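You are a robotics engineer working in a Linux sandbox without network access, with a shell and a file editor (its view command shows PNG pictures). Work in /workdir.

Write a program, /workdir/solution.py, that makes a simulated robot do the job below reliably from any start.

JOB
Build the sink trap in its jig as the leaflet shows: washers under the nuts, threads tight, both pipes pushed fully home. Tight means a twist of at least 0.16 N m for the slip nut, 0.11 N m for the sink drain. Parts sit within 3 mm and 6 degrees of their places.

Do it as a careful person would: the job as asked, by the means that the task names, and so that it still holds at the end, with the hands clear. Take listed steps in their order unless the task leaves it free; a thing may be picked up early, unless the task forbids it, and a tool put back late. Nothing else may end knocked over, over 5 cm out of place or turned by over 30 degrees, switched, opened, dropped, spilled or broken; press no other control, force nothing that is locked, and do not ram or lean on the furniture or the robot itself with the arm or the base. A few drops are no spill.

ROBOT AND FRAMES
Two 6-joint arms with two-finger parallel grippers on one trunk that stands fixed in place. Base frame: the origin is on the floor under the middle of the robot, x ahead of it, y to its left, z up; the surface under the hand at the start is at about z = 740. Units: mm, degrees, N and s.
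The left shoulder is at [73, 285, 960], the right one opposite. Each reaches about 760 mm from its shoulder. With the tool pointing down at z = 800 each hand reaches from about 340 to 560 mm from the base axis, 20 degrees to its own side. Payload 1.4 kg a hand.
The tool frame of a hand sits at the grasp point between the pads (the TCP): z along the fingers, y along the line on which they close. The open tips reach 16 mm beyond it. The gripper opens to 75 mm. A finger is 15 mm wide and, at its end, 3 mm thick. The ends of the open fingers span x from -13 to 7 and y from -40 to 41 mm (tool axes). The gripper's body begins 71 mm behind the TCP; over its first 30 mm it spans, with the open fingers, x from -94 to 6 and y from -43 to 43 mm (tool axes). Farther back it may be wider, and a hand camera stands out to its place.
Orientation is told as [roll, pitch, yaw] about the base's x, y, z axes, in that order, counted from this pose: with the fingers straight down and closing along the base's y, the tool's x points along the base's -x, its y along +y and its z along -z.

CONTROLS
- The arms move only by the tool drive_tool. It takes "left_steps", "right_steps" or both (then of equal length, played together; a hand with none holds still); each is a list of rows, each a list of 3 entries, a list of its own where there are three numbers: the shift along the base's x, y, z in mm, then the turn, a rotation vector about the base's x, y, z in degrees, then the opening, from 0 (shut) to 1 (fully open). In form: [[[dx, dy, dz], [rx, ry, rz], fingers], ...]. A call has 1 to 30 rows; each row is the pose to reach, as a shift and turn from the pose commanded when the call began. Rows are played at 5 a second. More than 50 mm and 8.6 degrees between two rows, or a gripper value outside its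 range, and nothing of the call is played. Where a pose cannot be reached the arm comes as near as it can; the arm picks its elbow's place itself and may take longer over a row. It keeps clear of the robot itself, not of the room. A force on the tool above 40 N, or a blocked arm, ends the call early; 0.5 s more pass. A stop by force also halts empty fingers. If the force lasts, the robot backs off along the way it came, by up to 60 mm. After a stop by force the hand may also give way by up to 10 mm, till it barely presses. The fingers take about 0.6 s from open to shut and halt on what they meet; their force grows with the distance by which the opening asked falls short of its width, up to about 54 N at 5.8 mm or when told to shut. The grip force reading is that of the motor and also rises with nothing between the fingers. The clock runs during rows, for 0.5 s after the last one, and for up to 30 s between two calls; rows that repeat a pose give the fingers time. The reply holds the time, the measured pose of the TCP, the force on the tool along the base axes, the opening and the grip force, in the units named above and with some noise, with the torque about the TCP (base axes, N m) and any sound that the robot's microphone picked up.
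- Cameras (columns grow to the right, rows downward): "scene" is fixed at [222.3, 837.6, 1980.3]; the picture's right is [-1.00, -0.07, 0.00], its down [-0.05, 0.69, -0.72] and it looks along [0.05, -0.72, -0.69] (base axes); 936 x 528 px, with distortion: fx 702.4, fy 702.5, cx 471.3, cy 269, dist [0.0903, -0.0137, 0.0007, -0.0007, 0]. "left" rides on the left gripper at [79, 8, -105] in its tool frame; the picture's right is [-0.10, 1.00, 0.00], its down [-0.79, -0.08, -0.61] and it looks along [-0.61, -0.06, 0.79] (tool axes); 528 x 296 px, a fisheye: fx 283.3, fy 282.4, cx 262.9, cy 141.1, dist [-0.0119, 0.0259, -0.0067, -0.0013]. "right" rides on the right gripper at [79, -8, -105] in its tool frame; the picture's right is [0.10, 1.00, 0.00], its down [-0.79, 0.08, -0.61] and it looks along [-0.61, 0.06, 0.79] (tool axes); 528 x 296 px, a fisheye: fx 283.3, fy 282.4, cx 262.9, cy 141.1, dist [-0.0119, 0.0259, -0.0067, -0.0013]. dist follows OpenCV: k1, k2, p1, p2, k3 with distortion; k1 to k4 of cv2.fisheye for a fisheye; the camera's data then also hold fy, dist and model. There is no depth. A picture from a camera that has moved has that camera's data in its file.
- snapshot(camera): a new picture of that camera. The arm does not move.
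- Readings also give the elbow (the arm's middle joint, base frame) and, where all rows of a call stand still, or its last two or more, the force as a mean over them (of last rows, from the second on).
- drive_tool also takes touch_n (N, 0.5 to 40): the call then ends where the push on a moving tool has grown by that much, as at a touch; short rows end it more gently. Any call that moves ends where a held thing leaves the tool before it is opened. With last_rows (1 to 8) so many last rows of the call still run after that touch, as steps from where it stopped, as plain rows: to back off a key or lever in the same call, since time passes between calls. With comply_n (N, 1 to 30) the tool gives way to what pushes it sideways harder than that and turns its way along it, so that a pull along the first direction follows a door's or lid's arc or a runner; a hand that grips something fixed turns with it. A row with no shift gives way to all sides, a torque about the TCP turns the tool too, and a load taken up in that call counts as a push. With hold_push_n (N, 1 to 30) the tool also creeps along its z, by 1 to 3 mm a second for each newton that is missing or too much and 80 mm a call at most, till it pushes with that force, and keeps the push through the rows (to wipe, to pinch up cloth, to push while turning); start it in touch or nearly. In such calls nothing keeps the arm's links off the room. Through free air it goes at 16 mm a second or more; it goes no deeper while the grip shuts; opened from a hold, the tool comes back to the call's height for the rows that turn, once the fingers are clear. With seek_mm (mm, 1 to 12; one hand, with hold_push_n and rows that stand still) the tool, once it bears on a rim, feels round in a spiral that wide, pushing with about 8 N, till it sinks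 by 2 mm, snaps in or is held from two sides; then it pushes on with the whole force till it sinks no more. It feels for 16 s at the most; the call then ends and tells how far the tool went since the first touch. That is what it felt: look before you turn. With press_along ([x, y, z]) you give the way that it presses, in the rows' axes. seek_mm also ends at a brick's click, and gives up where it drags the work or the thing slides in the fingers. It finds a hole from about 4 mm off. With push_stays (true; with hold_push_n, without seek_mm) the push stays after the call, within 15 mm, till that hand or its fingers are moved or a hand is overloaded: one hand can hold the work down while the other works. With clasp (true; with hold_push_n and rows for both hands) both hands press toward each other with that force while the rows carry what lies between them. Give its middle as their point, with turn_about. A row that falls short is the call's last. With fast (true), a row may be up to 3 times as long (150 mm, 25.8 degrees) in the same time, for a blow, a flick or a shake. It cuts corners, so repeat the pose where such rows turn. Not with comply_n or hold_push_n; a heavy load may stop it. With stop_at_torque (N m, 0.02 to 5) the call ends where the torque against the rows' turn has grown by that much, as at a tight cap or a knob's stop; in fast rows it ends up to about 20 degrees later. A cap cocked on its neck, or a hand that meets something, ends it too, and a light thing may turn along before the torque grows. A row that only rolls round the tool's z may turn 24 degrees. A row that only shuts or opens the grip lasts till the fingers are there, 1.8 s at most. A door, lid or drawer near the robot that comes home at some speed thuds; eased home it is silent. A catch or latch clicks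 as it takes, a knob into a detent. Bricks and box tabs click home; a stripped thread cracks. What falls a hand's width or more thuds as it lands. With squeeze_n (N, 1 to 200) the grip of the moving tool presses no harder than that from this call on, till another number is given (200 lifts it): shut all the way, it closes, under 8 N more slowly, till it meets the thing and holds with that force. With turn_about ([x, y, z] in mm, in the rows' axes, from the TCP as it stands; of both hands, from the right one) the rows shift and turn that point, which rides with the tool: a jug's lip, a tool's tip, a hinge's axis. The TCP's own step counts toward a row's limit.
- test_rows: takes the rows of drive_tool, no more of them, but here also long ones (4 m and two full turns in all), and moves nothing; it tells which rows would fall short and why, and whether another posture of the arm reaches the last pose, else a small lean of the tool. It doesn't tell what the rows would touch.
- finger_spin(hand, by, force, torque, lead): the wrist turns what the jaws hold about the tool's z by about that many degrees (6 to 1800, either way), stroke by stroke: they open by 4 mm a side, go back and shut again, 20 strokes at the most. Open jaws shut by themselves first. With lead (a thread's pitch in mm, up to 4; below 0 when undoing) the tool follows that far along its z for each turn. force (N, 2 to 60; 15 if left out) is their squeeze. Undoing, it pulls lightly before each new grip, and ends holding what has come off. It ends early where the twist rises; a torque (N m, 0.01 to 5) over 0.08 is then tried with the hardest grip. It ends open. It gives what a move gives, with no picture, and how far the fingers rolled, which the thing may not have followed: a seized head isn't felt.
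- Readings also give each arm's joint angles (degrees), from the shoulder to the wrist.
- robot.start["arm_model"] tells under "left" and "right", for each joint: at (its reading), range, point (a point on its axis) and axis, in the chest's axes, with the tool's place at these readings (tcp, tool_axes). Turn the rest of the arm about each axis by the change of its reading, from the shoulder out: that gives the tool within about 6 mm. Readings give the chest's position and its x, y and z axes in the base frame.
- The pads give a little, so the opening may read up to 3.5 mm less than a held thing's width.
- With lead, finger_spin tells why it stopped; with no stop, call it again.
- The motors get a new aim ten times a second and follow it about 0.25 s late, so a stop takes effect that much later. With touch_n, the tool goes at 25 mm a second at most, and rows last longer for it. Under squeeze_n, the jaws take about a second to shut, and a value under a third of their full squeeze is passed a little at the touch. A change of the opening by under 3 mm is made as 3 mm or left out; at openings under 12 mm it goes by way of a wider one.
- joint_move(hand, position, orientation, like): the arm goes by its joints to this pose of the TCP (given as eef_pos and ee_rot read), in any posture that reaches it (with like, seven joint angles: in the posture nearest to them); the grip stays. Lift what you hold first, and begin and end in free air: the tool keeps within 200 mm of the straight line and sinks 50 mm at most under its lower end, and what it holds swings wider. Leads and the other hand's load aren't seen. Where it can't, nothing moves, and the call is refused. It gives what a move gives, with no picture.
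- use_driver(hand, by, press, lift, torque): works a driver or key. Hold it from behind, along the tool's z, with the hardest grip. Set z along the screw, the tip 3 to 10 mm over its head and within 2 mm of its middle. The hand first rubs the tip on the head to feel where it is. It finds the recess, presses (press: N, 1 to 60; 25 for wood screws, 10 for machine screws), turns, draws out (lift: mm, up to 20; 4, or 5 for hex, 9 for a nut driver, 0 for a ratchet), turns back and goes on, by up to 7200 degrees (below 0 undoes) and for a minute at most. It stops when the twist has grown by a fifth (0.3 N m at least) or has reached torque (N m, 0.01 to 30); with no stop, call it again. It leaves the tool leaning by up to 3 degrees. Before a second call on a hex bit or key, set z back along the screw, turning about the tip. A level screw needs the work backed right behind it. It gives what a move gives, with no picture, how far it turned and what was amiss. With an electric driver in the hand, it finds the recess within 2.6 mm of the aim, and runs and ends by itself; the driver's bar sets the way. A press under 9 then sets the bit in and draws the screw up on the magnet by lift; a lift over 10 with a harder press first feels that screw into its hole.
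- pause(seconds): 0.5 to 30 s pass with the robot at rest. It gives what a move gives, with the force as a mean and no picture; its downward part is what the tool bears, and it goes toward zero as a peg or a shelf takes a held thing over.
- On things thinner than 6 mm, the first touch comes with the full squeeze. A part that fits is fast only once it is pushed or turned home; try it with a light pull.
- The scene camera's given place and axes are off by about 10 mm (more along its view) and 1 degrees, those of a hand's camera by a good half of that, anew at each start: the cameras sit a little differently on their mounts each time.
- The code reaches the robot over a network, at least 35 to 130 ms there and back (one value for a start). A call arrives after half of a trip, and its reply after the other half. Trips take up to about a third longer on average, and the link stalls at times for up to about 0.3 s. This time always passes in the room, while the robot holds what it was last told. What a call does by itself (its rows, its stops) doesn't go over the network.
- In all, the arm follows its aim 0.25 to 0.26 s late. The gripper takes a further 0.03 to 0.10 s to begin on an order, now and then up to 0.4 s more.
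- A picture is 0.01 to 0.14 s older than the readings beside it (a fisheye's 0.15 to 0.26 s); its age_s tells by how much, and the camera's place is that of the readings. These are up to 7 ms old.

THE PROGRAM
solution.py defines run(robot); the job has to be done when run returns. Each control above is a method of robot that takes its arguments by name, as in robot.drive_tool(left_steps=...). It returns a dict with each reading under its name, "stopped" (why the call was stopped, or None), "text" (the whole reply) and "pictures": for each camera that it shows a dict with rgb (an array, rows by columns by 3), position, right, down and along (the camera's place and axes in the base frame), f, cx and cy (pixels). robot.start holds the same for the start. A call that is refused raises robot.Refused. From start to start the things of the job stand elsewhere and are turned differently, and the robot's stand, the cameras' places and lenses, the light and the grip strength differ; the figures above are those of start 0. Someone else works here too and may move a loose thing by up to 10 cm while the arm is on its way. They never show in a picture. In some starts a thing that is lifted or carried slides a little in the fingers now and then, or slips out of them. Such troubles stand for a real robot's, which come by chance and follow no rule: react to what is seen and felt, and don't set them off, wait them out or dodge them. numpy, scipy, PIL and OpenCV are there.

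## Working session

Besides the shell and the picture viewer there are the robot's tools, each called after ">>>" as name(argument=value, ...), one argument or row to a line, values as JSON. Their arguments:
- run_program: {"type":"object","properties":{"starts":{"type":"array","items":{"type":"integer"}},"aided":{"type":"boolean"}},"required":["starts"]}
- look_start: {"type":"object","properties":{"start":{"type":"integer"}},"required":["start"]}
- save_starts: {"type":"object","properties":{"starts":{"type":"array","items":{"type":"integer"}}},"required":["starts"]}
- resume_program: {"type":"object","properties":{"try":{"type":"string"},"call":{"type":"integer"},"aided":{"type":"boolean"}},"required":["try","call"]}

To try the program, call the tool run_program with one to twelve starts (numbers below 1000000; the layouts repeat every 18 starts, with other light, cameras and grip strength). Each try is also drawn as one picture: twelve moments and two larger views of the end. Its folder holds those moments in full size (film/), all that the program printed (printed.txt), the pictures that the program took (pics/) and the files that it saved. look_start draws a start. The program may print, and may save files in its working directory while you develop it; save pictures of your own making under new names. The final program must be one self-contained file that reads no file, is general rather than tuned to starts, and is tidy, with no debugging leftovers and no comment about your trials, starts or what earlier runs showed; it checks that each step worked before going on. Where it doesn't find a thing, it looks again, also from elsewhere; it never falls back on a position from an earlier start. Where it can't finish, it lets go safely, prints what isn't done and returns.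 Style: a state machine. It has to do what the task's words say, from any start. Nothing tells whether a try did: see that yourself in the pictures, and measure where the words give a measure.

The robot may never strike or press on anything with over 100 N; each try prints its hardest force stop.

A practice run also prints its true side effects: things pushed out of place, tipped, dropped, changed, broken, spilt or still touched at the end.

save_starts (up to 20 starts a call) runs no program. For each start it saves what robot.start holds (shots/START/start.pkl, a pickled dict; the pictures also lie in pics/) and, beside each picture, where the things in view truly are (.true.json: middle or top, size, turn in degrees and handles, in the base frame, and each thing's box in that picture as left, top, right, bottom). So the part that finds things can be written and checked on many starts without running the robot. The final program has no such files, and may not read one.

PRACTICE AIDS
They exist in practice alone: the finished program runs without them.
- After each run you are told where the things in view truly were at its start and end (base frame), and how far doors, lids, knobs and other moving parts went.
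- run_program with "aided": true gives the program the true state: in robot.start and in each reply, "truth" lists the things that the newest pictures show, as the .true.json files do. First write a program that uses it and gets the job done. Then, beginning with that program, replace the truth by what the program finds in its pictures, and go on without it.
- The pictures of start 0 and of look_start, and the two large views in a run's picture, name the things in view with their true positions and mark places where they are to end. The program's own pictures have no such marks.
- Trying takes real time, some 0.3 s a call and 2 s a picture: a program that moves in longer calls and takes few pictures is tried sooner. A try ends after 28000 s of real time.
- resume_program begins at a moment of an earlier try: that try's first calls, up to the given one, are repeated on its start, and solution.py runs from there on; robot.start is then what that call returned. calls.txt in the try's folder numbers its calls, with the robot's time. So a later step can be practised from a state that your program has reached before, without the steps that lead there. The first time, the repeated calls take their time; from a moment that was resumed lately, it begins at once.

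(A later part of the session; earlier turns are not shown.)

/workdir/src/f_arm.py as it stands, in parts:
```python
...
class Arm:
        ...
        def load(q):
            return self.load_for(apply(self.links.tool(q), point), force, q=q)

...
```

```bash
cd /workdir; cat src/n_route.py; awk '$1>=1259 && $1<=1430' runs/065_start40/log.txt | grep -v "still there\|STATE plan" | sed 's/drift \[[^]]*\]//; s/  */ /g' | cut -c1-160
```

```text
# ---------------------------------------------------------------- how a part gets from where it is to where it goes

BACK_OFF, LIFT = 45.0, 30.0


class Move(collections.namedtuple('Move', 'kind arm tool grip width opening from_above', defaults=(None,) * 5)):
    def backed(self, tool, distance=BACK_OFF):
        """The pose of the empty hand on its way to or from the part."""
        return shift(np.multiply.outer(distance, UP)) @ tool if self.from_above else drawn_back(tool, distance)


def posture_cost(q, least=5.0):
    """How awkward joint angles are; infinite within `least` degrees of a limit."""
    margin = joint_margin(q)
    cost = (2 * np.maximum(15 - margin, 0) + 0.6 * np.maximum(80 - q[..., 2], 0) + 1.2 * np.maximum(62 - q[..., 2], 0)
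            + 0.2 * np.abs(q[..., 4] - 90) + 0.04 * np.abs(q[..., 5]))
    return np.where(margin > least, cost, np.inf)


def drawn_back(tool, distance=BACK_OFF):
    return tool @ shift(np.multiply.outer(distance, -UP))


class Route:
    """Plans the picks, hand-overs and rests on the table that bring one part home, or out of the way.

    slack is by how many mm and degrees it may fall short of the usual clearances.
    """
    PICK, PASS, PUT, DOUBT = 30.0, 110.0, 70.0, 12.0

    def __init__(self, bench, part, aside=False, ignoring=(), supposing=(), slack=0.0):
        self.bench, self.part, self.aside, self.slack = bench, part, aside, slack
        self.things = bench.things(part, *ignoring) + [TRUNK, *supposing]
        self.grips, self.widths, self.costs = part.grips, part.widths, part.grip_costs
        self.holder = bench.holder(part)
        if self.holder:
            self.grips = np.concatenate([self.grips, [inv(self.holder.hold)]])
            self.widths, self.costs = np.append(self.widths, self.holder.width), np.append(self.costs, 0.0)
        self.rests = self.resting_places() + [part.pose]
        self.goal = part.goal()
        self.homing = {arm: self.homing_costs(arm) for arm in bench.arms}

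    def plan(self):
        start = (self.holder, len(self.grips) - 1) if self.holder else (None, -1)
        return cheapest_route(start, self.moves, lambda state: state == 'home' or (self.aside and state[0] is None and state[1] >= 0), 900)

    def resting_places(self):
        part, places = self.part, []
        for spot in self.bench.free_spots(part, self.aside):
            for tilt in part.tilts[:1] if part.is_round else part.tilts:
                yaws = range(0, 360, 45) if tilt % 180 else [0]
                places += [shift(spot) @ rot_z(yaw) @ part.resting(tilt) for yaw in yaws]
        return places

    def is_held(self, arm, g):
        """Whether this is the grip that the arm has now, which is judged more mildly."""
        return self.holder is arm and g == len(self.grips) - 1

    # -- what is in reach

    def reach_costs(self, arm, pose, away, g=slice(None), turned=IDENTITY):
        """Costs, by grip and spin, of holding the part at a pose, moving it by `away` and drawing the hand back."""
        tools = pose @ self.part.spins @ self.grips[g][..., None, :, :]
        least = 2.0 if self.is_held(arm, g) else 5.0 - self.slack
        cost = posture_cost(arm.links.joints(tools), least)
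        usable = np.isfinite(cost)
        further = [shift(away) @ tools[usable], drawn_back(tools[usable])]
        if turned is not IDENTITY:
            further.append(pose @ turned @ inv(pose) @ tools[usable])
        cost[usable] = (cost[usable] + sum(posture_cost(arm.links.joints(T), least) for T in further)) / (1 + len(further))
        return tools, cost

    def homing_cost(self, arm, g=slice(None)):
        """As reach_costs, for the part's place; grips are dearer the less the camera sees of the joint."""
        part = self.part
        tools, cost = self.reach_costs(arm, self.goal, -part.run * self.goal[:3, :3] @ part.way, g, part.turned)
        seen = apply(inv(self.grips[g] @ arm.seat), [part.in_sight])[..., 0, :]
        off = np.degrees(np.arctan2(np.abs(seen[..., :2]), seen[..., 2:]))
        unseen = 3 * np.maximum(off - [30, 20], 0) + 25 * np.maximum(off - [45, 28.5], 0)
        aslant = np.degrees(np.arccos(np.clip(np.abs(self.grips[g][..., :3, 2] @ part.way), 0, 1)))
        return tools, cost + (unseen.sum(-1) + 0.4 * np.maximum(aslant - 25, 0) + self.costs[g])[..., None]

    def homing_costs(self, arm):
        costs = self.homing_cost(arm)[1].min(1)
        if self.holder is arm:
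            costs[-1] = self.homing_cost(arm, len(costs) - 1)[1].min()
        return costs + (np.inf if self.aside else 0.0)

    def estimate(self, arm):
        """For each grip, a guess of the cost still to come."""
        best = min(costs.min() for costs in self.homing.values())
        return np.full(len(self.grips), self.PUT) if self.aside else np.minimum(self.homing[arm], best + self.PASS + 25)

    # -- what has room

    def room_for(self, move, pose, away, least):
        """Test a grip on the part at a pose. Returns a cost and the move with the best way to come or go, or None."""
        arm, tool, width = move.arm, move.tool, move.width
        things = self.things + self.bench.parked_arm(arm.other)
        carried = arm.links.joints(shift(np.outer([0, 0.3, 0.6, 1], away)) @ tool)
        if gaps(arm_balls(arm, carried, hand_balls(arm.side, width + 3)), things).min() < least:
            return None
        if gaps(arm_balls(arm, carried[-1], load_balls(self.part, inv(tool) @ pose)), things) < 1.0:
            return None
        things, options = things + [Thing('itself', self.part.shape, pose=pose)], []
        for from_above in (False, True)[:2 if move.kind == 'pick' else 1]:
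            empty = arm.links.joints(move._replace(from_above=from_above).backed(tool, np.linspace(0, BACK_OFF, 7)))
            for play in (22, 14, 8) if joint_margin(empty).min() > 1 else ():
                opening = min(width + play, FULL_OPENING)
                balls = arm_balls(arm, empty, hand_balls(arm.side, opening))
                gap = gaps(balls, things)
                bulk = gaps(balls[:, balls[0, :, 3] > 7], things).min() if gap.min() > least and gap[-1] > 8 else -np.inf
                if bulk > 4 - 2 * self.slack:
                    cost = 4 * max(5 - gap.min(), 0) + 3 * max(12 - bulk, 0) + 0.5 * (22 - play) + 15 * from_above
                    options.append((cost, move._replace(opening=opening, from_above=from_above)))
            if any(cost < 25 for cost, _ in options):
                break
        return min(options, key=lambda option: option[0], default=None)

    def test(self, kind, arm, g, pose):
        away = LIFT * UP if kind != 'place' else -self.part.run * pose[:3, :3] @ self.part.way
        tools, costs = self.homing_cost(arm, g) if kind == 'place' else self.reach_costs(arm, pose, away, g)
        least_cost, costs = costs.min(), costs + self.bench.distaste(arm, arm.links.joints(tools))
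        results, least = [], -2.5 if self.is_held(arm, g) else 0.7 - self.slack
        for s in np.argsort(costs)[:18:1 if self.part.is_round and kind == 'pick' else 3]:
            move = Move(kind, arm, tools[s], inv(pose) @ tools[s] if kind == 'pick' else self.grips[g], self.widths[g])
            room = self.room_for(move, pose, away, least) if np.isfinite(costs[s]) else None
            if room:
                results.append((costs[s] - least_cost + room[0] - self.DOUBT, room[1]))
                if room[0] < 15 or len(results) > 3:
                    break
        return min(results, key=lambda result: result[0], default=None)

    def test_pass(self, giver, g, h):
        """Find where the giver, with grip g, can hold out the part for the other hand to take with grip h."""
        taker, options = giver.other, []
        openings = [min(self.widths[k] + 20, FULL_OPENING) for k in (g, h)]
        for spin in self.part.spins[::3]:
            across = inv(self.grips[g]) @ spin @ self.grips[h]
            backs = np.linspace(0, BACK_OFF, 4)
            apart = min(ball_gap(moved_balls(drawn_back(across, backs), hand_balls(taker.side, openings[1])), hand_balls(giver.side, self.widths[g])),
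                        ball_gap(moved_balls(drawn_back(IDENTITY, backs), hand_balls(giver.side, openings[0])),
                                 moved_balls(across, hand_balls(taker.side, self.widths[h]))))
            if apart > 5:
                tools, costs = self.bench.meeting_places(giver)
                costs = costs + posture_cost(taker.links.joints(tools @ across), 8) + 3 * max(14 - apart, 0)
                options += [(costs[i], tools[i], across, spin) for i in np.argsort(costs)[:10] if np.isfinite(costs[i])]
        for cost, tool, across, spin in sorted(options, key=lambda option: option[0])[:14]:
            giving, taking = giver.links.joints(drawn_back(tool, backs)), taker.links.joints(drawn_back(tool @ across, backs))
            if min(joint_margin(giving).min(), joint_margin(taking).min()) < 5:
                continue
            load = load_balls(self.part, inv(self.grips[g]))
            first, second = arm_balls(giver, giving, hand_balls(giver.side, 75)), arm_balls(taker, taking, hand_balls(taker.side, 75))
            bulky = first[0, :, 3] > 20
            if (min(gaps(balls, self.things).min() for balls in (first, second, moved_balls(tool, load))) > 30
                    and min(ball_gap(first[:, bulky], second[0]), ball_gap(second[:, bulky], first[0])) > 20):
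                return cost - 25 - self.DOUBT, Move('pass', taker, tool, spin @ self.grips[h], self.widths[h], openings[1])
        return None

    def moves(self, state):
        arm, k = state
        if arm is None:
            for arm in self.bench.arms:
                costs, rest = self.reach_costs(arm, self.rests[k], LIFT * UP)[1].min(1) + self.costs, self.estimate(arm)
                for g in np.flatnonzero(np.isfinite(costs[:len(self.part.grips)])):
                    yield self.PICK + costs[g] + self.DOUBT, rest[g], (arm, g), functools.partial(self.test, 'pick', arm, g, self.rests[k])
            return
        if np.isfinite(self.homing[arm][k]):
            yield self.homing[arm][k] + self.DOUBT, 0.0, 'home', functools.partial(self.test, 'place', arm, k, self.goal)
        if self.part.passable and not self.aside:
            rest = self.estimate(arm.other)[:len(self.part.grips)]
            for h in np.argsort(rest + self.bench.chance.uniform(0, 30, len(rest)))[:150]:
                if np.isinf(self.homing[arm.other][h]) or self.can_place(arm.other, h):
                    yield self.PASS + 25 + self.costs[h] + self.DOUBT, rest[h], (arm.other, h), functools.partial(self.test_pass, arm, k, h)
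        rest = 0.0 if self.aside else self.PICK + min(self.estimate(arm).min(), self.estimate(arm.other).min()) + 25
        costs = self.reach_costs(arm, np.array(self.rests[:-1])[:, None], LIFT * UP, k)[1].min(1) if len(self.rests) > 1 else []
        for r in np.flatnonzero(np.isfinite(costs)):
            yield self.PUT + costs[r] + self.DOUBT, rest, (None, r), functools.partial(self.test, 'put', arm, k, self.rests[r])

    @functools.lru_cache(maxsize=None)
    def can_place(self, arm, g):
        return self.test('place', arm, g, self.goal) is not None


def find_route(bench, part, aside=False, ignoring=()):
    return next(filter(None, (Route(bench, part, aside, ignoring, slack=slack).plan() for slack in (0.0, 2.5, 4.5))), None)


def will_be_barred(bench, part):
    """Whether the trap, as it will stand when the part's turn comes, would keep both hands from it."""
    earlier = bench.parts[:bench.parts.index(part)]
    trap = [Thing(other.name, other.shape, pose=shift(beside) @ other.goal()) for other in earlier
            for beside in np.outer((-8, 8), bench.jig.pose[:3, 0] + bench.jig.pose[:3, 1])]
    return bool(earlier) and not Route(bench, part, True, earlier, trap).plan()
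1259 #gauge r jig 0.86/398 bend 0.82/62 washer 0.00/1 washer 0.00/0 nut 0.98/49 nut 0.81/54 tailpiece 0.44/25 arm 0.89/138 flange 0.47/129 flange [-0.2 0.2 1.3 
1259 #watched 2 [0.5 1.7 0.9 3.5 1.2 0. ]
1259 EXAMINED wall flange 0.9 1.7 3.7 bend [-3.8 -0.3 0.7 0. 4.1 -0.1] flange 508 -91 897 y-175 t86
1259 STATE choose wall flange t=2160 cpu=192
1259 PLAN gasket pick r z17 t52 j3=152 o22 | place r z17 t55 j3=76 o22
1259 STATE handle gasket t=2160 cpu=192
1263 spotted gasket 0.81 [-1. -0.8 -1.2 -0.3 -0.3 0.1]
1265 #gauge r gasket 0.92/122 gasket [-0.1 -0. -0.1 0.1 -0.1 0. ]
1267 #gauge r gasket 0.78/122 gasket [-0.2 -1. -0. 0.1 0.1 0. ]
1271 #gauge r gasket 0.75/108 gasket [-0.1 0.3 0.1 0.1 0.1 0. ]
1273 reached 0.91 [-0.1 -0.6 0.5 0.5 -0.7 0.1]
1274 closed 5.8 7.0 6.4
1276 #gauge r gasket 0.82/108 gasket [ 1.1 -0.2 -1.4 0.7 -1.9 -0.6]
1276 PLAN gasket place r z16 t52 j3=71 o22
1276 STATE bring gasket t=2186 cpu=193
1278 STOPPED drive_tool stopped in row 10 (right hand): the held thing left the tool; the commanded pose is now the measured one
1278 SOUND heard thud, thud
1278 TROUBLE the right arm was stopped on its way
1278 STATE recover gasket t=2193 cpu=194
1279 STATE search gasket t=2194 cpu=194
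1332 STOPPED drive_tool stopped in row 10 (left hand): the arm was blocked; the commanded pose is now the measured one
1332 TROUBLE the left arm was stopped on its way
1332 STATE recover gasket t=2309 cpu=200
1333 PLAN gasket None
1333 STATE make_room gasket t=2310 cpu=202
1333 TROUBLE the gasket is not where it should be
1333 STATE recover gasket t=2310 cpu=202
1334 STATE search gasket t=2313 cpu=202
1428 STOCK board:475,-189,747/0 gaske:547,-67,744/0 drain:629,418,759/0 strai:607,-227,756/0
1428 PLAN gasket None
1428 STATE make_room gasket t=2523 cpu=212
1428 TROUBLE the gasket is not where it should be
1428 STATE recover gasket t=2523 cpu=212
1429 STATE search gasket t=2526 cpu=213
```

```bash
cd /workdir; for d in runs/06[0-5]_start*; do awk -v d=$(basename $d) '/STATE/{st=$3" "$4" "$5} /left the tool/{print d, $1, st; p=1} /STOCK/&&p{print "    ",$0; p=0}' $d/log.txt; done | cut -c1-200; ls runs | grep -c "^06[0-5]"
```

```text
063_start28 476 handle slip nut
     569 STOCK board:552,-472,747/0 nut:367,137,750/0 nut:528,144,750/0 tailp:694,-508,755/90 arm:505,-678,755/90 flang:430,221,748/0 gaske:521,-539,766/0 drain:698,-13,759/0 strai:428,-463,756/0
063_start35 616 tighten slip nut
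063_start35 640 tighten slip nut
063_start35 695 tighten slip nut
063_start36 471 tighten slip nut
     851 STOCK board:134,-636,747/0 nut:294,-306,766/82 tailp:312,-609,755/89 arm:-59,-767,755/90 flang:632,-215,748/0 gaske:61,-650,766/0 drain:499,-61,759/0 strai:117,-491,756/0
065_start28 480 handle slip nut
     583 STOCK board:553,-472,747/0 nut:523,138,750/0 tailp:696,-508,755/90 arm:507,-680,755/90 flang:431,222,748/0 gaske:523,-539,766/0 drain:688,-11,766/61 strai:429,-462,756/0
065_start37 420 tighten slip nut
065_start39 1013 bring wall flange
     1089 STOCK board:401,-193,747/0 flang:597,-182,748/179 gaske:346,-242,766/0 drain:584,359,759/0 strai:645,-163,756/0
065_start40 277 recover slip washer
     385 STOCK board:475,-189,747/0 washe:? washe:454,-109,766/0 nut:557,540,750/0 nut:536,441,750/0 tailp:655,112,755/90 arm:460,-416,755/90 flang:435,596,748/0 gaske:429,-247,766/0 drain:629,418,759
065_start40 1106 bring wall flange
     1200 STOCK board:475,-189,747/0 flang:656,-186,748/179 gaske:429,-247,766/0 drain:629,418,759/0 strai:607,-227,756/0
065_start40 1278 bring gasket t=2186
     1428 STOCK board:475,-189,747/0 gaske:547,-67,744/0 drain:629,418,759/0 strai:607,-227,756/0
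27awk: fatal: cannot open file `runs/060_start21/log.txt' for reading: No such file or directory
awk: fatal: cannot open file `runs/061_start23/log.txt' for reading: No such file or directory
```

```bash
cd /workdir; for s in 28 29; do echo == $s; grep "TROUBLE\|PLAN\|STOCK\|IN THE WAY\|STOPPED\|EXAMINED\|thread" runs/065_start$s/log.txt | sed 's/; the commanded.*//; s/bend \[[^]]*\]//' | tail -42 | cut -c1-210; done
```

```text
== 28
297 EXAMINED slip washer 1.4 0.4 0.0  washer 510 -263 864 y-54 t1
297 PLAN slip nut pick l z16 t37 j3=91 o22 | put l z16 t37 j3=137 o22 | pick r z16 t30 j3=83 o22 | place r z16 t29 j3=83 o22
315 PLAN slip nut put l z16 t38 j3=139 o22 | pick r z16 t30 j3=83 o22 | place r z16 t29 j3=83 o22
324 PLAN slip nut pick r z16 t30 j3=83 o22 | place r z16 t29 j3=83 o22
339 PLAN slip nut place r z16 t30 j3=85 o22
343 STATE set_on_thread slip nut t=660 cpu=90
466 EXAMINED slip nut 0.2 0.1 0.4  nut 511 -184 881 y-179 t1
466 PLAN slip nut pick r z15 t44 j3=55 o22 | place r z15 t45 j3=112 o22
480 STOPPED drive_tool stopped in row 7 (right hand): the held thing left the tool
480 TROUBLE the hand was stopped while lifting the slip nut
583 STOCK board:553,-472,747/0 nut:523,138,750/0 tailp:696,-508,755/90 arm:507,-680,755/90 flang:431,222,748/0 gaske:523,-539,766/0 drain:688,-11,766/61 strai:429,-462,756/0
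583 PLAN slip nut pick r z15 t44 j3=57 o22 | place r z15 t45 j3=112 o22
602 PLAN slip nut place r z16 t46 j3=114 o22
605 STATE set_on_thread slip nut t=1157 cpu=108
714 EXAMINED slip nut -0.2 0.1 0.6  nut 509 -268 858 y89 t4
714 STATE look_for_thread tailpiece t=1366 cpu=115
717 thread 0.76 0.88
719 thread 0.85 1.76
719 PLAN tailpiece None
719 TROUBLE the tailpiece is not where it should be
742 TROUBLE the right arm was stopped on its way
828 STOCK board:553,-472,747/0 tailp:701,-511,745/90 arm:507,-680,755/90 flang:431,222,748/0 gaske:523,-539,766/0 drain:688,-11,766/61 strai:429,-462,756/0
828 STATE look_for_thread tailpiece t=1622 cpu=130
830 thread 0.68 0.82
832 thread 0.7 2.11
832 PLAN tailpiece None
832 TROUBLE the tailpiece is not where it should be
913 STOCK board:553,-472,747/0 tailp:698,-509,755/89 arm:507,-680,755/90 flang:431,222,748/0 gaske:523,-539,766/0 drain:688,-11,766/61 strai:429,-462,756/0
913 STATE look_for_thread tailpiece t=1811 cpu=143
916 thread 0.77 -1.35
919 thread 0.71 -2.46
919 PLAN tailpiece None
919 TROUBLE the tailpiece is not where it should be
1012 STOCK board:553,-472,747/0 tailp:705,-510,755/90 arm:507,-680,755/90 flang:431,222,748/0 gaske:523,-539,766/0 drain:688,-11,766/61 strai:429,-462,756/0
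1012 STATE look_for_thread tailpiece t=2042 cpu=157
1015 thread 0.77 1.74
1017 thread 0.78 2.66
1017 PLAN tailpiece None
1017 TROUBLE the tailpiece is not where it should be
1105 STOCK board:553,-472,747/0 tailp:701,-200,773/116 arm:507,-680,755/90 flang:431,222,748/0 gaske:523,-539,766/0 drain:688,-11,766/61 strai:429,-462,756/0
1105 STATE look_for_thread tailpiece t=2240 cpu=171
1107 TROUBLE the tailpiece is not where it should be
== 29
123 STOCK board:401,-397,747/0 bend:541,67,760/86 washe:367,-389,766/0 washe:371,-320,766/0 nut:728,54,750/0 nut:361,1,750/0 tailp:491,-146,766/89 arm:495,-623,755/90 flang:434,237,748/0 gaske:362,-459,766/0 dr
123 IN THE WAY ['tailpiece', 'slip nut']
123 PLAN tailpiece pick r z72 t32 j3=123 o8 | put r z72 t22 j3=95 o22
151 PLAN tailpiece put r z74 t24 j3=92 o22
159 PLAN slip nut pick l z25 t54 j3=24 o22 | put l z25 t55 j3=131 o22
168 TROUBLE the left arm cannot reach that far
169 STOPPED drive_tool stopped in row 2 (left hand): the arm was blocked
170 PLAN slip nut None
170 PLAN trap bend pick l z79 t26 j3=82 o22 | pass>r z97 | place r z97 t30 j3=93 o22
186 PLAN trap bend pass>r z97 | place r z97 t30 j3=93 o22
220 PLAN trap bend place r z98 t30 j3=94 o22
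250 EXAMINED trap bend -1.2 1.0 0.8  bend 510 -125 817 y-90 t1
250 PLAN slip washer pick r z15 t30 j3=142 o22 | place r z15 t29 j3=79 o22
273 PLAN slip washer place r z16 t28 j3=78 o22
299 EXAMINED slip washer 1.7 0.3 0.1  washer 509 -85 883 y-57 t0
299 PLAN slip washer pick r z15 t22 j3=136 o22 | place r z15 t22 j3=81 o22
317 PLAN slip washer place r z16 t23 j3=82 o22
347 EXAMINED slip washer 1.7 0.3 0.4  washer 509 -164 863 y-70 t0
347 PLAN slip nut None
347 TROUBLE the slip nut is not where it should be
434 STOCK board:401,-397,747/0 nut:730,56,750/0 nut:361,1,750/0 tailp:252,-144,756/90 arm:495,-623,755/90 flang:434,237,748/0 gaske:362,-459,766/0 drain:572,363,759/0 strai:447,-446,770/0
434 PLAN slip nut pick l z25 t54 j3=32 o22 | pass>r z15 | place r z15 t67 j3=129 o22
442 TROUBLE the left arm cannot reach that far
443 STOPPED drive_tool stopped in row 2 (left hand): the arm was blocked
444 PLAN slip nut None
444 TROUBLE the slip nut is not where it should be
542 STOCK board:401,-397,747/0 nut:731,52,750/0 nut:361,1,750/0 tailp:252,-144,756/90 arm:495,-623,755/90 flang:434,237,748/0 gaske:362,-459,766/0 drain:572,363,759/0 strai:447,-446,770/0
542 PLAN slip nut pick l z25 t54 j3=29 o22 | pass>r z15 | place r z15 t67 j3=129 o22
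570 TROUBLE the fingers did not close on the slip nut
572 PLAN slip nut None
572 TROUBLE the slip nut is not where it should be
```

```bash
cd /workdir; ls runs/065_start28 | grep -v "^ck_"; ls shots | tr '\n' ' '; grep STOCK runs/065_start28/log.txt | head -1; grep STOCK runs/065_start29/log.txt | head -1; python - <<'E'
import json,glob
for s in (28,29,10,11):
    for f in glob.glob(f'/workdir/shots/{s}/**/*scene.true.json',recursive=True)+glob.glob(f'/workdir/shots/{s}/*.true.json')[:0]:
        d=json.load(open(f)); d=d if isinstance(d,list) else d.get('things',d)
        print(s,' '.join('%s:%s/%d'%(t['name'].split()[-1][:5],','.join('%d'%x for x in t.get('centre',t.get('top',[0]))),t.get('yaw',0)) for t in d))
E
cat src/m_bench.py
```

```text
calls.txt
film
film.png
g
lag.txt
log.txt
pics
printed.txt
solution.py
0 1 10 1000 1001 1002 1003 1004 1005 11 12 13 14 15 16 17 18 19 2 20 21 22 23 28 29 3 4 5 500006 500007 500008 500009 500010 500011 6 7 8 9 123 STOCK board:553,-472,747/0 bend:405,-79,760/87 washe:513,-400,766/0 washe:518,-469,766/0 nut:596,323,750/0 nut:528,145,750/0 tailp:696,-508,755/90 arm:507,-680,755/90 flang:431,222,748/0 gaske:523,-539,766/0 drain:688,-11,766/61 strai:429,-462,756/0
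123 STOCK board:401,-397,747/0 bend:541,67,760/86 washe:367,-389,766/0 washe:371,-320,766/0 nut:728,54,750/0 nut:361,1,750/0 tailp:491,-146,766/89 arm:495,-623,755/90 flang:434,237,748/0 gaske:362,-459,766/0 drain:572,363,759/0 strai:447,-446,770/0
28 bend:386,-90,760/-87 washe:482,-412,767/-88 washe:485,-482,767/-88 flang:413,211,748/-86 gaske:489,-552,767/-88 strai:396,-471,757/126 nut:513,128,750/-29 nut:588,303,750/65 tailp:655,-520,756/147 arm:464,-682,756/-17 drain:673,-35,759/-33 board:521,-485,757/-88
29 bend:531,85,760/-101 washe:371,-303,767/-91 washe:369,-373,767/-91 flang:409,251,748/-153 gaske:368,-443,767/-91 strai:448,-424,771/-55 nut:347,16,750/-165 nut:710,82,750/173 tailp:482,-127,768/-39 arm:504,-594,756/13 drain:541,382,759/150 board:404,-379,757/-91
10 bend:386,-90,760/-87 washe:482,-412,767/-88 washe:485,-482,767/-88 flang:413,211,748/-86 gaske:489,-552,767/-88 strai:396,-471,757/126 nut:513,128,750/-29 nut:588,303,750/65 tailp:655,-520,756/147 arm:464,-682,756/-17 drain:673,-35,759/-33 board:521,-485,757/-88
11 bend:531,85,760/-101 washe:371,-303,767/-91 washe:369,-373,767/-91 flang:409,251,748/-153 gaske:368,-443,767/-91 strai:448,-424,771/-55 nut:347,16,750/-165 nut:710,82,750/173 tailp:482,-127,768/-39 arm:504,-594,756/13 drain:541,382,759/150 board:404,-379,757/-91


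# ---------------------------------------------------------------- the bench: what stands where, and getting about

BALL_POINTS = np.vstack([np.eye(3), -np.eye(3)])
PARKED = HOME + [-30.0, 0, 0, 0, 0, 0]
CLUTTER = Thing('whatever may lie on the table', Shape([Box((-2000, -2000, 0), (2000, 2000, 65))], (0, 0, 0), 3000), pose=shift(0, 0, TABLE_Z))


class Bench:
    def __init__(self, robot):
        self.arms = []
        self.arms += [Arm(robot, 'left', self.arms), Arm(robot, 'right', self.arms)]
        self.chance = np.random.default_rng(0)
        self.jig = Thing('jig', JIG, BROWN, is_round=False)
        self.leaflet = Thing('leaflet', LEAFLET)
        self.board = Thing('peg board', BOARD, WOOD, is_round=False)
        self.pegs = Thing('pegs', PEGS)
        self.parts = make_parts(self.jig)
        self.bare_spots = np.zeros((0, 3))
        self.sightings, self.pictures, self.shunned = [], [], []

    def things(self, *without):
        """All that stands on the table at a known place."""
        without += tuple(arm.held for arm in self.arms)
        return [thing for thing in [self.jig, self.leaflet, self.board, self.pegs] + self.parts
                if thing.pose is not None and thing not in without]

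    def part(self, shape):
        return next(part for part in self.parts if part.shape is shape)

    def holder(self, part):
        return next((arm for arm in self.arms if arm.held is part), None)

    def loose_parts(self):
        return [part for part in self.parts if part in self.things() and not part.fitted]

    def due(self):
        """The first part of the leaflet that is not done."""
        return next((part for part in self.parts if not part.done), None)

    def is_on_site(self, part):
        """Whether a loose part lies where the trap is to stand, or right beside that."""
        site = apply(self.jig.pose, plane_grid(np.arange(-78, 79, 6.0), np.arange(-32, 53, 6.0), 25).reshape(-1, 3))
        return part.distance(site).min() < 30

    def neighbours(self, part):
        """The other loose parts near a part or near the jig, the nearest first."""
        apart = {other: min(norm(other.middle - part.middle) - part.shape.radius, norm(other.middle - self.jig.middle) - 80)
                 for other in self.loose_parts() if other is not part}
        return sorted((other for other in apart if apart[other] < other.shape.radius + 70), key=apart.get)

    def obstacles(self, arm, *without, as_parked=False):
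        """What an arm has to keep clear of; as_parked takes the other arm to be out of the way if its hand is empty."""
        other = arm.other
        if as_parked and other.held is None:
            return self.things(*without) + [TRUNK] + self.parked_arm(other)
        return self.things(*without) + [TRUNK] + ball_things(arm_balls(other, other.joints(), tool_balls(other)))

    @functools.lru_cache(maxsize=None)
    def parked_arm(self, arm):
        return ball_things(arm_balls(arm, PARKED, hand_balls(arm.side, FULL_OPENING)))

    @functools.lru_cache(maxsize=None)
    def meeting_places(self, arm, count=30000):
        """Poses of the tool, between the two arms, in which it could hold out a part, with their costs."""
        tools = shift(self.chance.uniform([260, -170, 880], [520, 170, 1130], (count, 3)))
        tools[:, :3, :3] = Rotation.from_quat(self.chance.normal(size=(count, 4))).as_matrix()
        costs = posture_cost(arm.links.joints(tools), 10)
        usable = np.flatnonzero(costs < 28)[:2500]
        return tools[usable], costs[usable]

    def free_spots(self, part, aside, count=8):
        """Places on the bare table, spread out and near the robot, where a part could be put down."""
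        spots, others = self.bare_spots, self.things(part)
        room = np.min([other.distance(spots + 8 * UP) - (70 if other is self.jig else 35) for other in others + [TRUNK]], 0)
        ranges = np.array([np.linalg.norm((spots - arm.links.base)[:, :2], axis=1) for arm in self.arms])
        costs = np.where(room > part.shape.radius, np.abs(ranges - 420).min(0) + (0.2 if aside else 1) * ranges.max(0), np.inf)
        chosen = []
        while len(chosen) < count and np.isfinite(costs).any():
            chosen.append(spots[np.argmin(costs)])
            costs[np.linalg.norm(spots - chosen[-1], axis=1) < 75] = np.inf
        return chosen

    def room(self, arm, q, as_parked=False):
        return gaps(arm_balls(arm, q, tool_balls(arm)), self.obstacles(arm, as_parked=as_parked) + [CLUTTER])

    def distaste(self, arm, Q):
        """A cost for postures like those in which this arm has just had trouble."""
        return sum(50 * np.exp(-np.linalg.norm(Q - q, axis=-1) / 20) for hand, q in self.shunned if hand is arm)

    # -- moving

    def go(self, arm, q):
        """Take an arm through free air to true joint angles."""
        arm.drift = np.zeros(6)
        for clutter, room, slope in (([CLUTTER], 30, 0.2), ([CLUTTER], ROOMY, 0.12), ([], ROOMY, 0.1), ([], 18, 0.04), ([], 15, 0.0)):
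            path = find_path(arm, arm.joints(), q, tool_balls(arm), self.obstacles(arm) + clutter, room, slope, self.chance)
            if path is not None:
                break
        else:
            raise Trouble('there is no free way for the %s arm' % arm.name)
        note('path', arm, path, room, slope)
        for via in path:
            self.get_in_step(arm)
            before = arm.q
            if arm.follow(arm.eased(arm.q, arm.readings_for(via)), rest=int(via is path[-1])):
                raise Trouble('the %s arm was stopped on its way' % arm.name)
        arm.learn_lag(np.abs(arm.q - before) > 3)
        self.get_in_step(arm)

    def get_in_step(self, arm):
        if not arm.in_step and gaps(arm_balls(arm, arm.joints(), tool_balls(arm)), self.obstacles(arm)) > 12:
            arm.jump(arm.q)

    def park(self, arm):
        if arm.held is None and travel(arm.joints(), PARKED) > 60:
            self.go(arm, PARKED)

    # -- looking

    def look(self, arm):
        picture = arm.look()
        self.label(picture)
        return picture

    def screens(self, arm, *without):
        """What may hide things from an arm's camera."""
        other, camera = arm.other, (arm.tool() @ arm.seat)[:3, 3]
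        hand = moved_balls(other.tool(), hand_balls(other.side, other.opening)) + [0, 0, 0, 3.0]
        things = self.things(self.leaflet, self.pegs, *without) + [ball_thing(hand)]
        return [thing for thing in things if norm(thing.middle - camera) < thing.shape.radius + 260]

    def label(self, picture):
        """Class a picture's pixels by colour, leaving out the white of the leaflet, the jig's labels and the robot."""
        picture.hues = colours(picture)
        picture.kind = picture.hues.copy()
        into, other = inv(picture.pose), picture.arm.other
        for thing, faces in ((self.jig, JIG_LABELS), (self.leaflet, [LEAFLET_FACE])):
            for face in faces if thing.pose is not None else ():
                picture.paint(picture.kind, apply(into @ thing.pose, face), UNKNOWN)
        balls = moved_balls(into, arm_balls(other, other.true_joints(picture.other_q), hand_balls(other.side, FULL_OPENING)))
        for ball in balls[balls[:, 2] > 2 * balls[:, 3]]:
            radius = 1.15 * picture.focal[0] * ball[3] / norm(ball[:3])
            cv2.circle(picture.kind, np.round(picture.project(ball[:3])).astype(int), int(radius) + 2, UNKNOWN, -1)

    def recalibrate(self):
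        self.jig.pose = calibrate(self.arms, self.sightings, self.jig.pose)
        for picture in self.pictures:
            picture.place()

    def best_view(self, arm, Q, costs, target):
        """The cheapest of the viewpoints that has room and a free line of sight, with its cost."""
        for batch in np.array_split(np.argsort(costs), len(costs) // 40 + 1):
            for i in batch[self.room(arm, Q[batch], True) > ROOMY + 8] if len(batch) else ():
                eye = (arm.links.tool(Q[i]) @ arm.seat)[:3, 3]
                sight = np.linspace(target + 35 * unit(eye - target), eye, 40)
                if all(thing.distance(sight).min() > 9 for thing in self.things() if norm(thing.middle - target) > 30):
                    return costs[i], arm, Q[i]
        return np.inf, arm, None

    def aim_at(self, target, seen=(), near=170.0, square_to=(0, 0, 0)):
        """Bring a camera close to a point, away from the camera places `seen`. Returns its arm, or None."""
        options = []
        for arm in self.arms:
            Q, ranges = viewpoints(arm, target, near, near + 280, 8, self.chance)
            sides = unit((arm.links.tool(Q) @ arm.seat)[:, :3, 3] - target)
            costs = ranges + 0.1 * travel(arm.q, Q) + 150 * np.maximum(0.6 - sides[:, 2], 0) + 300 * np.abs(sides @ square_to)
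            for eye in seen:
                costs += 500 * np.maximum(0.55 - np.linalg.norm(sides - unit(eye - target), axis=1), 0)
            options.append(self.best_view(arm, Q, costs, target) if arm.held is None else (np.inf, arm, None))
        _, arm, q = min(options, key=lambda option: option[0])
        if q is None:
            return None
        self.park(arm.other)
        self.go(arm, q)
        return arm

    def look_at(self, target, times, known=(), near=170.0):
        """Take close pictures of a point, from other sides than the known ones, till there are so many."""
        taken = []
        for _ in range(times - len(known)):
            arm = self.aim_at(target, [picture.pose[:3, 3] for picture in [*known, *taken]], near)
            if arm:
                taken.append(self.look(arm))
        return taken

    def sweep(self, look, offset=0.0):
        """Swing each arm over the table, high up. Returns the pictures taken on the way."""
        pictures = []
        for arm in self.arms:
            self.park(arm.other)
            for k, azimuth in enumerate(np.arange(-40 if arm.side < 0 else -100, 61, 20) + offset):
                q = np.array([azimuth, -16, 112, 62, 90, 0.0] if k % 2 else [azimuth, 0, 103, 84, 90, 0.0])
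                if self.room(arm, q) > ROOMY + 5:
                    self.go(arm, q)
                    pictures.append(look(arm))
        return pictures

    # -- the jig and the arms' calibration

    def find_jig(self):
        for arm in self.arms:
            if seat_camera(arm, [p for p in self.pictures if p.arm is arm]) < 0.7:
                raise Trouble('the %s camera does not show its own fingers' % arm.name)
        for picture in self.pictures:
            picture.place()
        found = [(*search_jig(picture), picture) for picture in self.pictures]
        support, sighting, picture = max(found, key=lambda one: one[0])
        if support < 0.62:
            raise Trouble('the jig was not found')
        self.jig.pose = picture.pose @ sighting.T
        self.sightings = [sighting for support, sighting, picture in found
                          if support > 0.62 and norm((picture.pose @ sighting.T - self.jig.pose)[:3, 3]) < 90]
        self.recalibrate()
        for picture in self.pictures:
            self.label(picture)
        self.leaflet.pose = find_leaflet(self.calibrated_pictures(), self.jig.pose)

    def calibrated_pictures(self):
        return [p for p in self.pictures if any(sighting.arm is p.arm for sighting in self.sightings)]

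    def study_jig(self, arm, count=7):
        """Look at the jig in postures that differ as much as they can, to learn how the arm stands."""
        self.park(arm.other)
        target = self.jig.middle
        Q, ranges = viewpoints(arm, target, 230, 640, 14, self.chance, 8000)
        for _ in range(count if len(Q) else 0):
            used = [sighting.q for sighting in self.sightings if sighting.arm is arm] + [arm.q]
            q = self.best_view(arm, Q, 0.25 * ranges - cdist(Q * [1.5, 1.5, 1.5, 1, 1, 1], np.multiply(used, [1.5, 1.5, 1.5, 1, 1, 1])).min(1), target)[2]
            if q is None:
                break
            self.go(arm, q)
            picture = self.look(arm)
            self.pictures.append(picture)
            T = inv(picture.pose) @ self.jig.pose
            outline = Outline(picture, JIG, T, spacing=5)
            guesses = [(U, ((8, 6, 4), (3, 2))) for U in slid(outline, T, 40 if len(used) < 4 else 15, 2)] if outline.count > 30 else []
            support, sighting = sight_jig(picture, guesses)
            if support < 0.62:
                support, sighting = search_jig(picture)
            if support > 0.62:
                self.sightings.append(sighting)
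                self.jig.pose = calibrate(self.arms, self.sightings, self.jig.pose)

    # -- the parts

    def find_board(self, pictures):
        """Find the peg board, whose pegs face the same way as the jig's labels."""
        self.identify([self.board], pictures)
        if self.board.pose is not None:
            self.pegs.pose = self.board.pose @ rot_z(0 if self.board.pose[:3, 0] @ self.jig.pose[:3, 0] > 0 else 180)

    def note_bare_table(self, pictures):
        view = TopView(pictures, TABLE, self.jig.pose, 0, 150)
        bare = cv2.erode((view.map > 0).astype(np.uint8), np.ones((31, 31), np.uint8), borderValue=0) > 0
        self.bare_spots = view.points[::7, ::7][bare[::7, ::7]]

    def level_for(self, thing, point):
        """The height over the table at which a thing would rest at this point: on a peg, the board or the jig's plate."""
        bases = [(self.pegs, 22.0)] * (thing.colour in (BLUE, RED)) + [(self.board, 14.0), (self.jig, 10.1)]
        for base, height in bases:
            if base in self.things(thing) and base.distance(np.array([[point[0], point[1], TABLE_Z + height - 3]]))[0] < 0:
                return height
        return 0.0

    def top_view(self, pictures, colour):
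        view = TopView(pictures, colour, self.jig.pose, 20 if colour in (BLUE, RED) else 15, 330)
        for thing in self.things(self.jig, self.board, self.pegs):
            view.erase(thing, 8)
        return view

    def judge(self, thing, guess, pictures, reach=20.0, least=0.25, thorough=True):
        """Fit a loose thing from a guess. Its score suffers if it would hover, or sink into something."""
        others = self.things(self.leaflet, thing)
        score, pose = locate(thing, guess, pictures, [other for other in others if other is not self.pegs], reach, least,
                             self.chance if thorough else None)
        skin = apply(pose, thing.shape.surface(3.0))
        gap = gaps(np.hstack([skin, 0 * skin[:, :1]]), others)
        return score - 0.015 * max(abs(gap) - 5, 0), pose

    def grounded(self, thing, pose):
        """A fitted pose set right in tilt and height, as far as the thing evidently lies flat on something."""
        middle, up = apply(pose, thing.shape.middle), pose[2, :3]
        for peg in apply(self.pegs.pose, PEG_TOPS) if thing.colour in (BLUE, RED) and self.pegs.pose is not None else ():
            if norm((peg - middle)[:2]) < 16:
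                return shift(peg)
        for tilt in thing.tilts:
            normal = rot_x(tilt)[2, :3]
            if thing.is_round:
                normal = apply(rot_z(heading(up) - heading(normal)), normal)
            if angle_between(up, normal) < 6:
                pose = about(middle, swing(pose[:3, :3] @ normal, UP)) @ pose
                break
        skin = apply(pose, thing.shape.surface(1.5))
        lowest = skin[skin[:, 2] < skin[:, 2].min() + 0.7].mean(0)
        drop = skin[:, 2].min() - TABLE_Z - self.level_for(thing, lowest)
        return shift(0, 0, -drop * (abs(drop) < 10)) @ pose

    def polish(self, thing, score, pose, pictures):
        """Try to better a weak fit by starting again from poses near it."""
        for k in range(30):
            if score > 0.75:
                break
            jolt = nudge(self.chance.normal(size=6) * [4, 4, 3, 12, 12, 15] * self.chance.uniform(0.3, 1.3) * (k > 0))
            guess = about(apply(pose, thing.shape.middle), jolt) @ pose
            score, pose = max((score, pose), self.judge(thing, guess, pictures, 12.0, thorough=k % 8 == 0), key=lambda fitted: fitted[0])
        return score, pose

    def identify(self, wanted, pictures):
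        """Set the poses of those wanted things that the pictures show."""
        views, found = {colour: self.top_view(pictures, colour) for colour in {thing.colour for thing in wanted}}, []
        for kind in {thing.shape: thing for thing in wanted}.values():
            for tilt in kind.tilts:
                for guess in views[kind.colour].places_for(kind, tilt, 2 if kind.shape.radius > 60 else 3 + len(wanted)):
                    guess = shift(0, 0, self.level_for(kind, apply(guess, kind.shape.middle))) @ guess
                    score, pose = self.judge(kind, guess, pictures, thorough=False)
                    found.append((score - 0.04 * (tilt != kind.tilts[0]), pose, kind.shape))

        def is_vacant(pose, shape):
            return all(np.mean(part.distance(apply(pose, shape.surface(8.0))) < 6) < 0.25 for part in self.parts if part in self.things())

        tried = []
        for score, pose, shape in sorted(found, key=lambda one: -one[0]):
            thing = next((thing for thing in wanted if thing.shape is shape and thing.pose is None), None)
            if thing and score > 0.25 and tried.count(shape) < 4 and is_vacant(pose, shape):
                tried.append(shape)
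                if shape.radius < 60:
                    score, pose = self.polish(thing, score, pose, pictures)
                if score > (0.52 if shape.radius < 60 else 0.45):
                    thing.pose = self.grounded(thing, pose)

    def look_closer(self, pictures, times):
        """Take close pictures of whatever the pictures show that is not accounted for. Returns them."""
        view, taken = self.top_view(pictures, NEUTRAL), []
        disc = stencil(plane_grid(*[np.arange(-17, 18)] * 2, 0).reshape(-1, 3)[:, :2] * 0.9, view.CELL, 12)
        spots = [T[:3, 3] + 18 * UP for score, T in view.best_places(lambda yaw: disc, [0], 12, 42) if score > 0.22]
        for spot in sorted(spots, key=lambda spot: -spot[1]):
            near = [p for p in taken if norm(p.pose[:3, 3] - spot) < 260 and p.shows(p.pixels(spot + 25 * BALL_POINTS)).all()]
            taken += self.look_at(spot, times, near)
        return self.without_trap(taken)

    def without_trap(self, pictures):
        """Blank out the white and chrome of what has been built so far."""
        skins = [apply(part.pose, part.shape.surface(8.0)) for part in self.parts if part.fitted]
        for picture in pictures if skins else ():
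            covered, points = np.zeros_like(picture.kind), apply(inv(picture.pose), np.vstack(skins))
            for point in points[points[:, 2] > 30]:
                cv2.circle(covered, np.round(picture.project(point)).astype(int), int(9 * picture.focal[0] / norm(point)) + 2, 1, -1)
            picture.kind[(covered > 0) & (picture.kind == NEUTRAL)] = UNKNOWN
        return pictures

    def forget_moved(self, pictures):
        """Forget the places of loose things that the pictures show to have gone."""
        for thing in self.things(self.jig, self.leaflet, self.pegs, *[part for part in self.parts if part.fitted]):
            view = TopView(pictures, thing.colour, self.jig.pose, thing.middle[2] - TABLE_Z, 330)
            near = np.linalg.norm(view.points - thing.middle, axis=-1) < thing.shape.radius
            under = view.map[near][thing.distance(view.points[near]) < (0 if thing is self.board else 4)]
            note('log', 'still there', thing.name, np.mean(under > -0.3))
            if thing is self.board and np.mean(under > -0.3) < 0.7:
                self.board.pose = self.pegs.pose = None
            elif thing is not self.board and np.mean(under > -0.3) < 0.15:
                thing.lose(thing.middle)

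    def take_stock(self, pictures):
        """Find all the things whose places are not known, beginning with these pictures."""
        self.forget_moved(self.without_trap(pictures))
        if self.board.pose is None:
            self.find_board(pictures)
        self.identify([part for part in self.missing() if part.shape.radius > 60 or part.colour in (BLUE, RED)], pictures)
        pictures = pictures + self.look_closer(pictures, 2)
        self.identify(self.missing(), pictures)
        self.note_bare_table(pictures)

    def missing(self):
        return [part for part in self.parts if part.pose is None]
```

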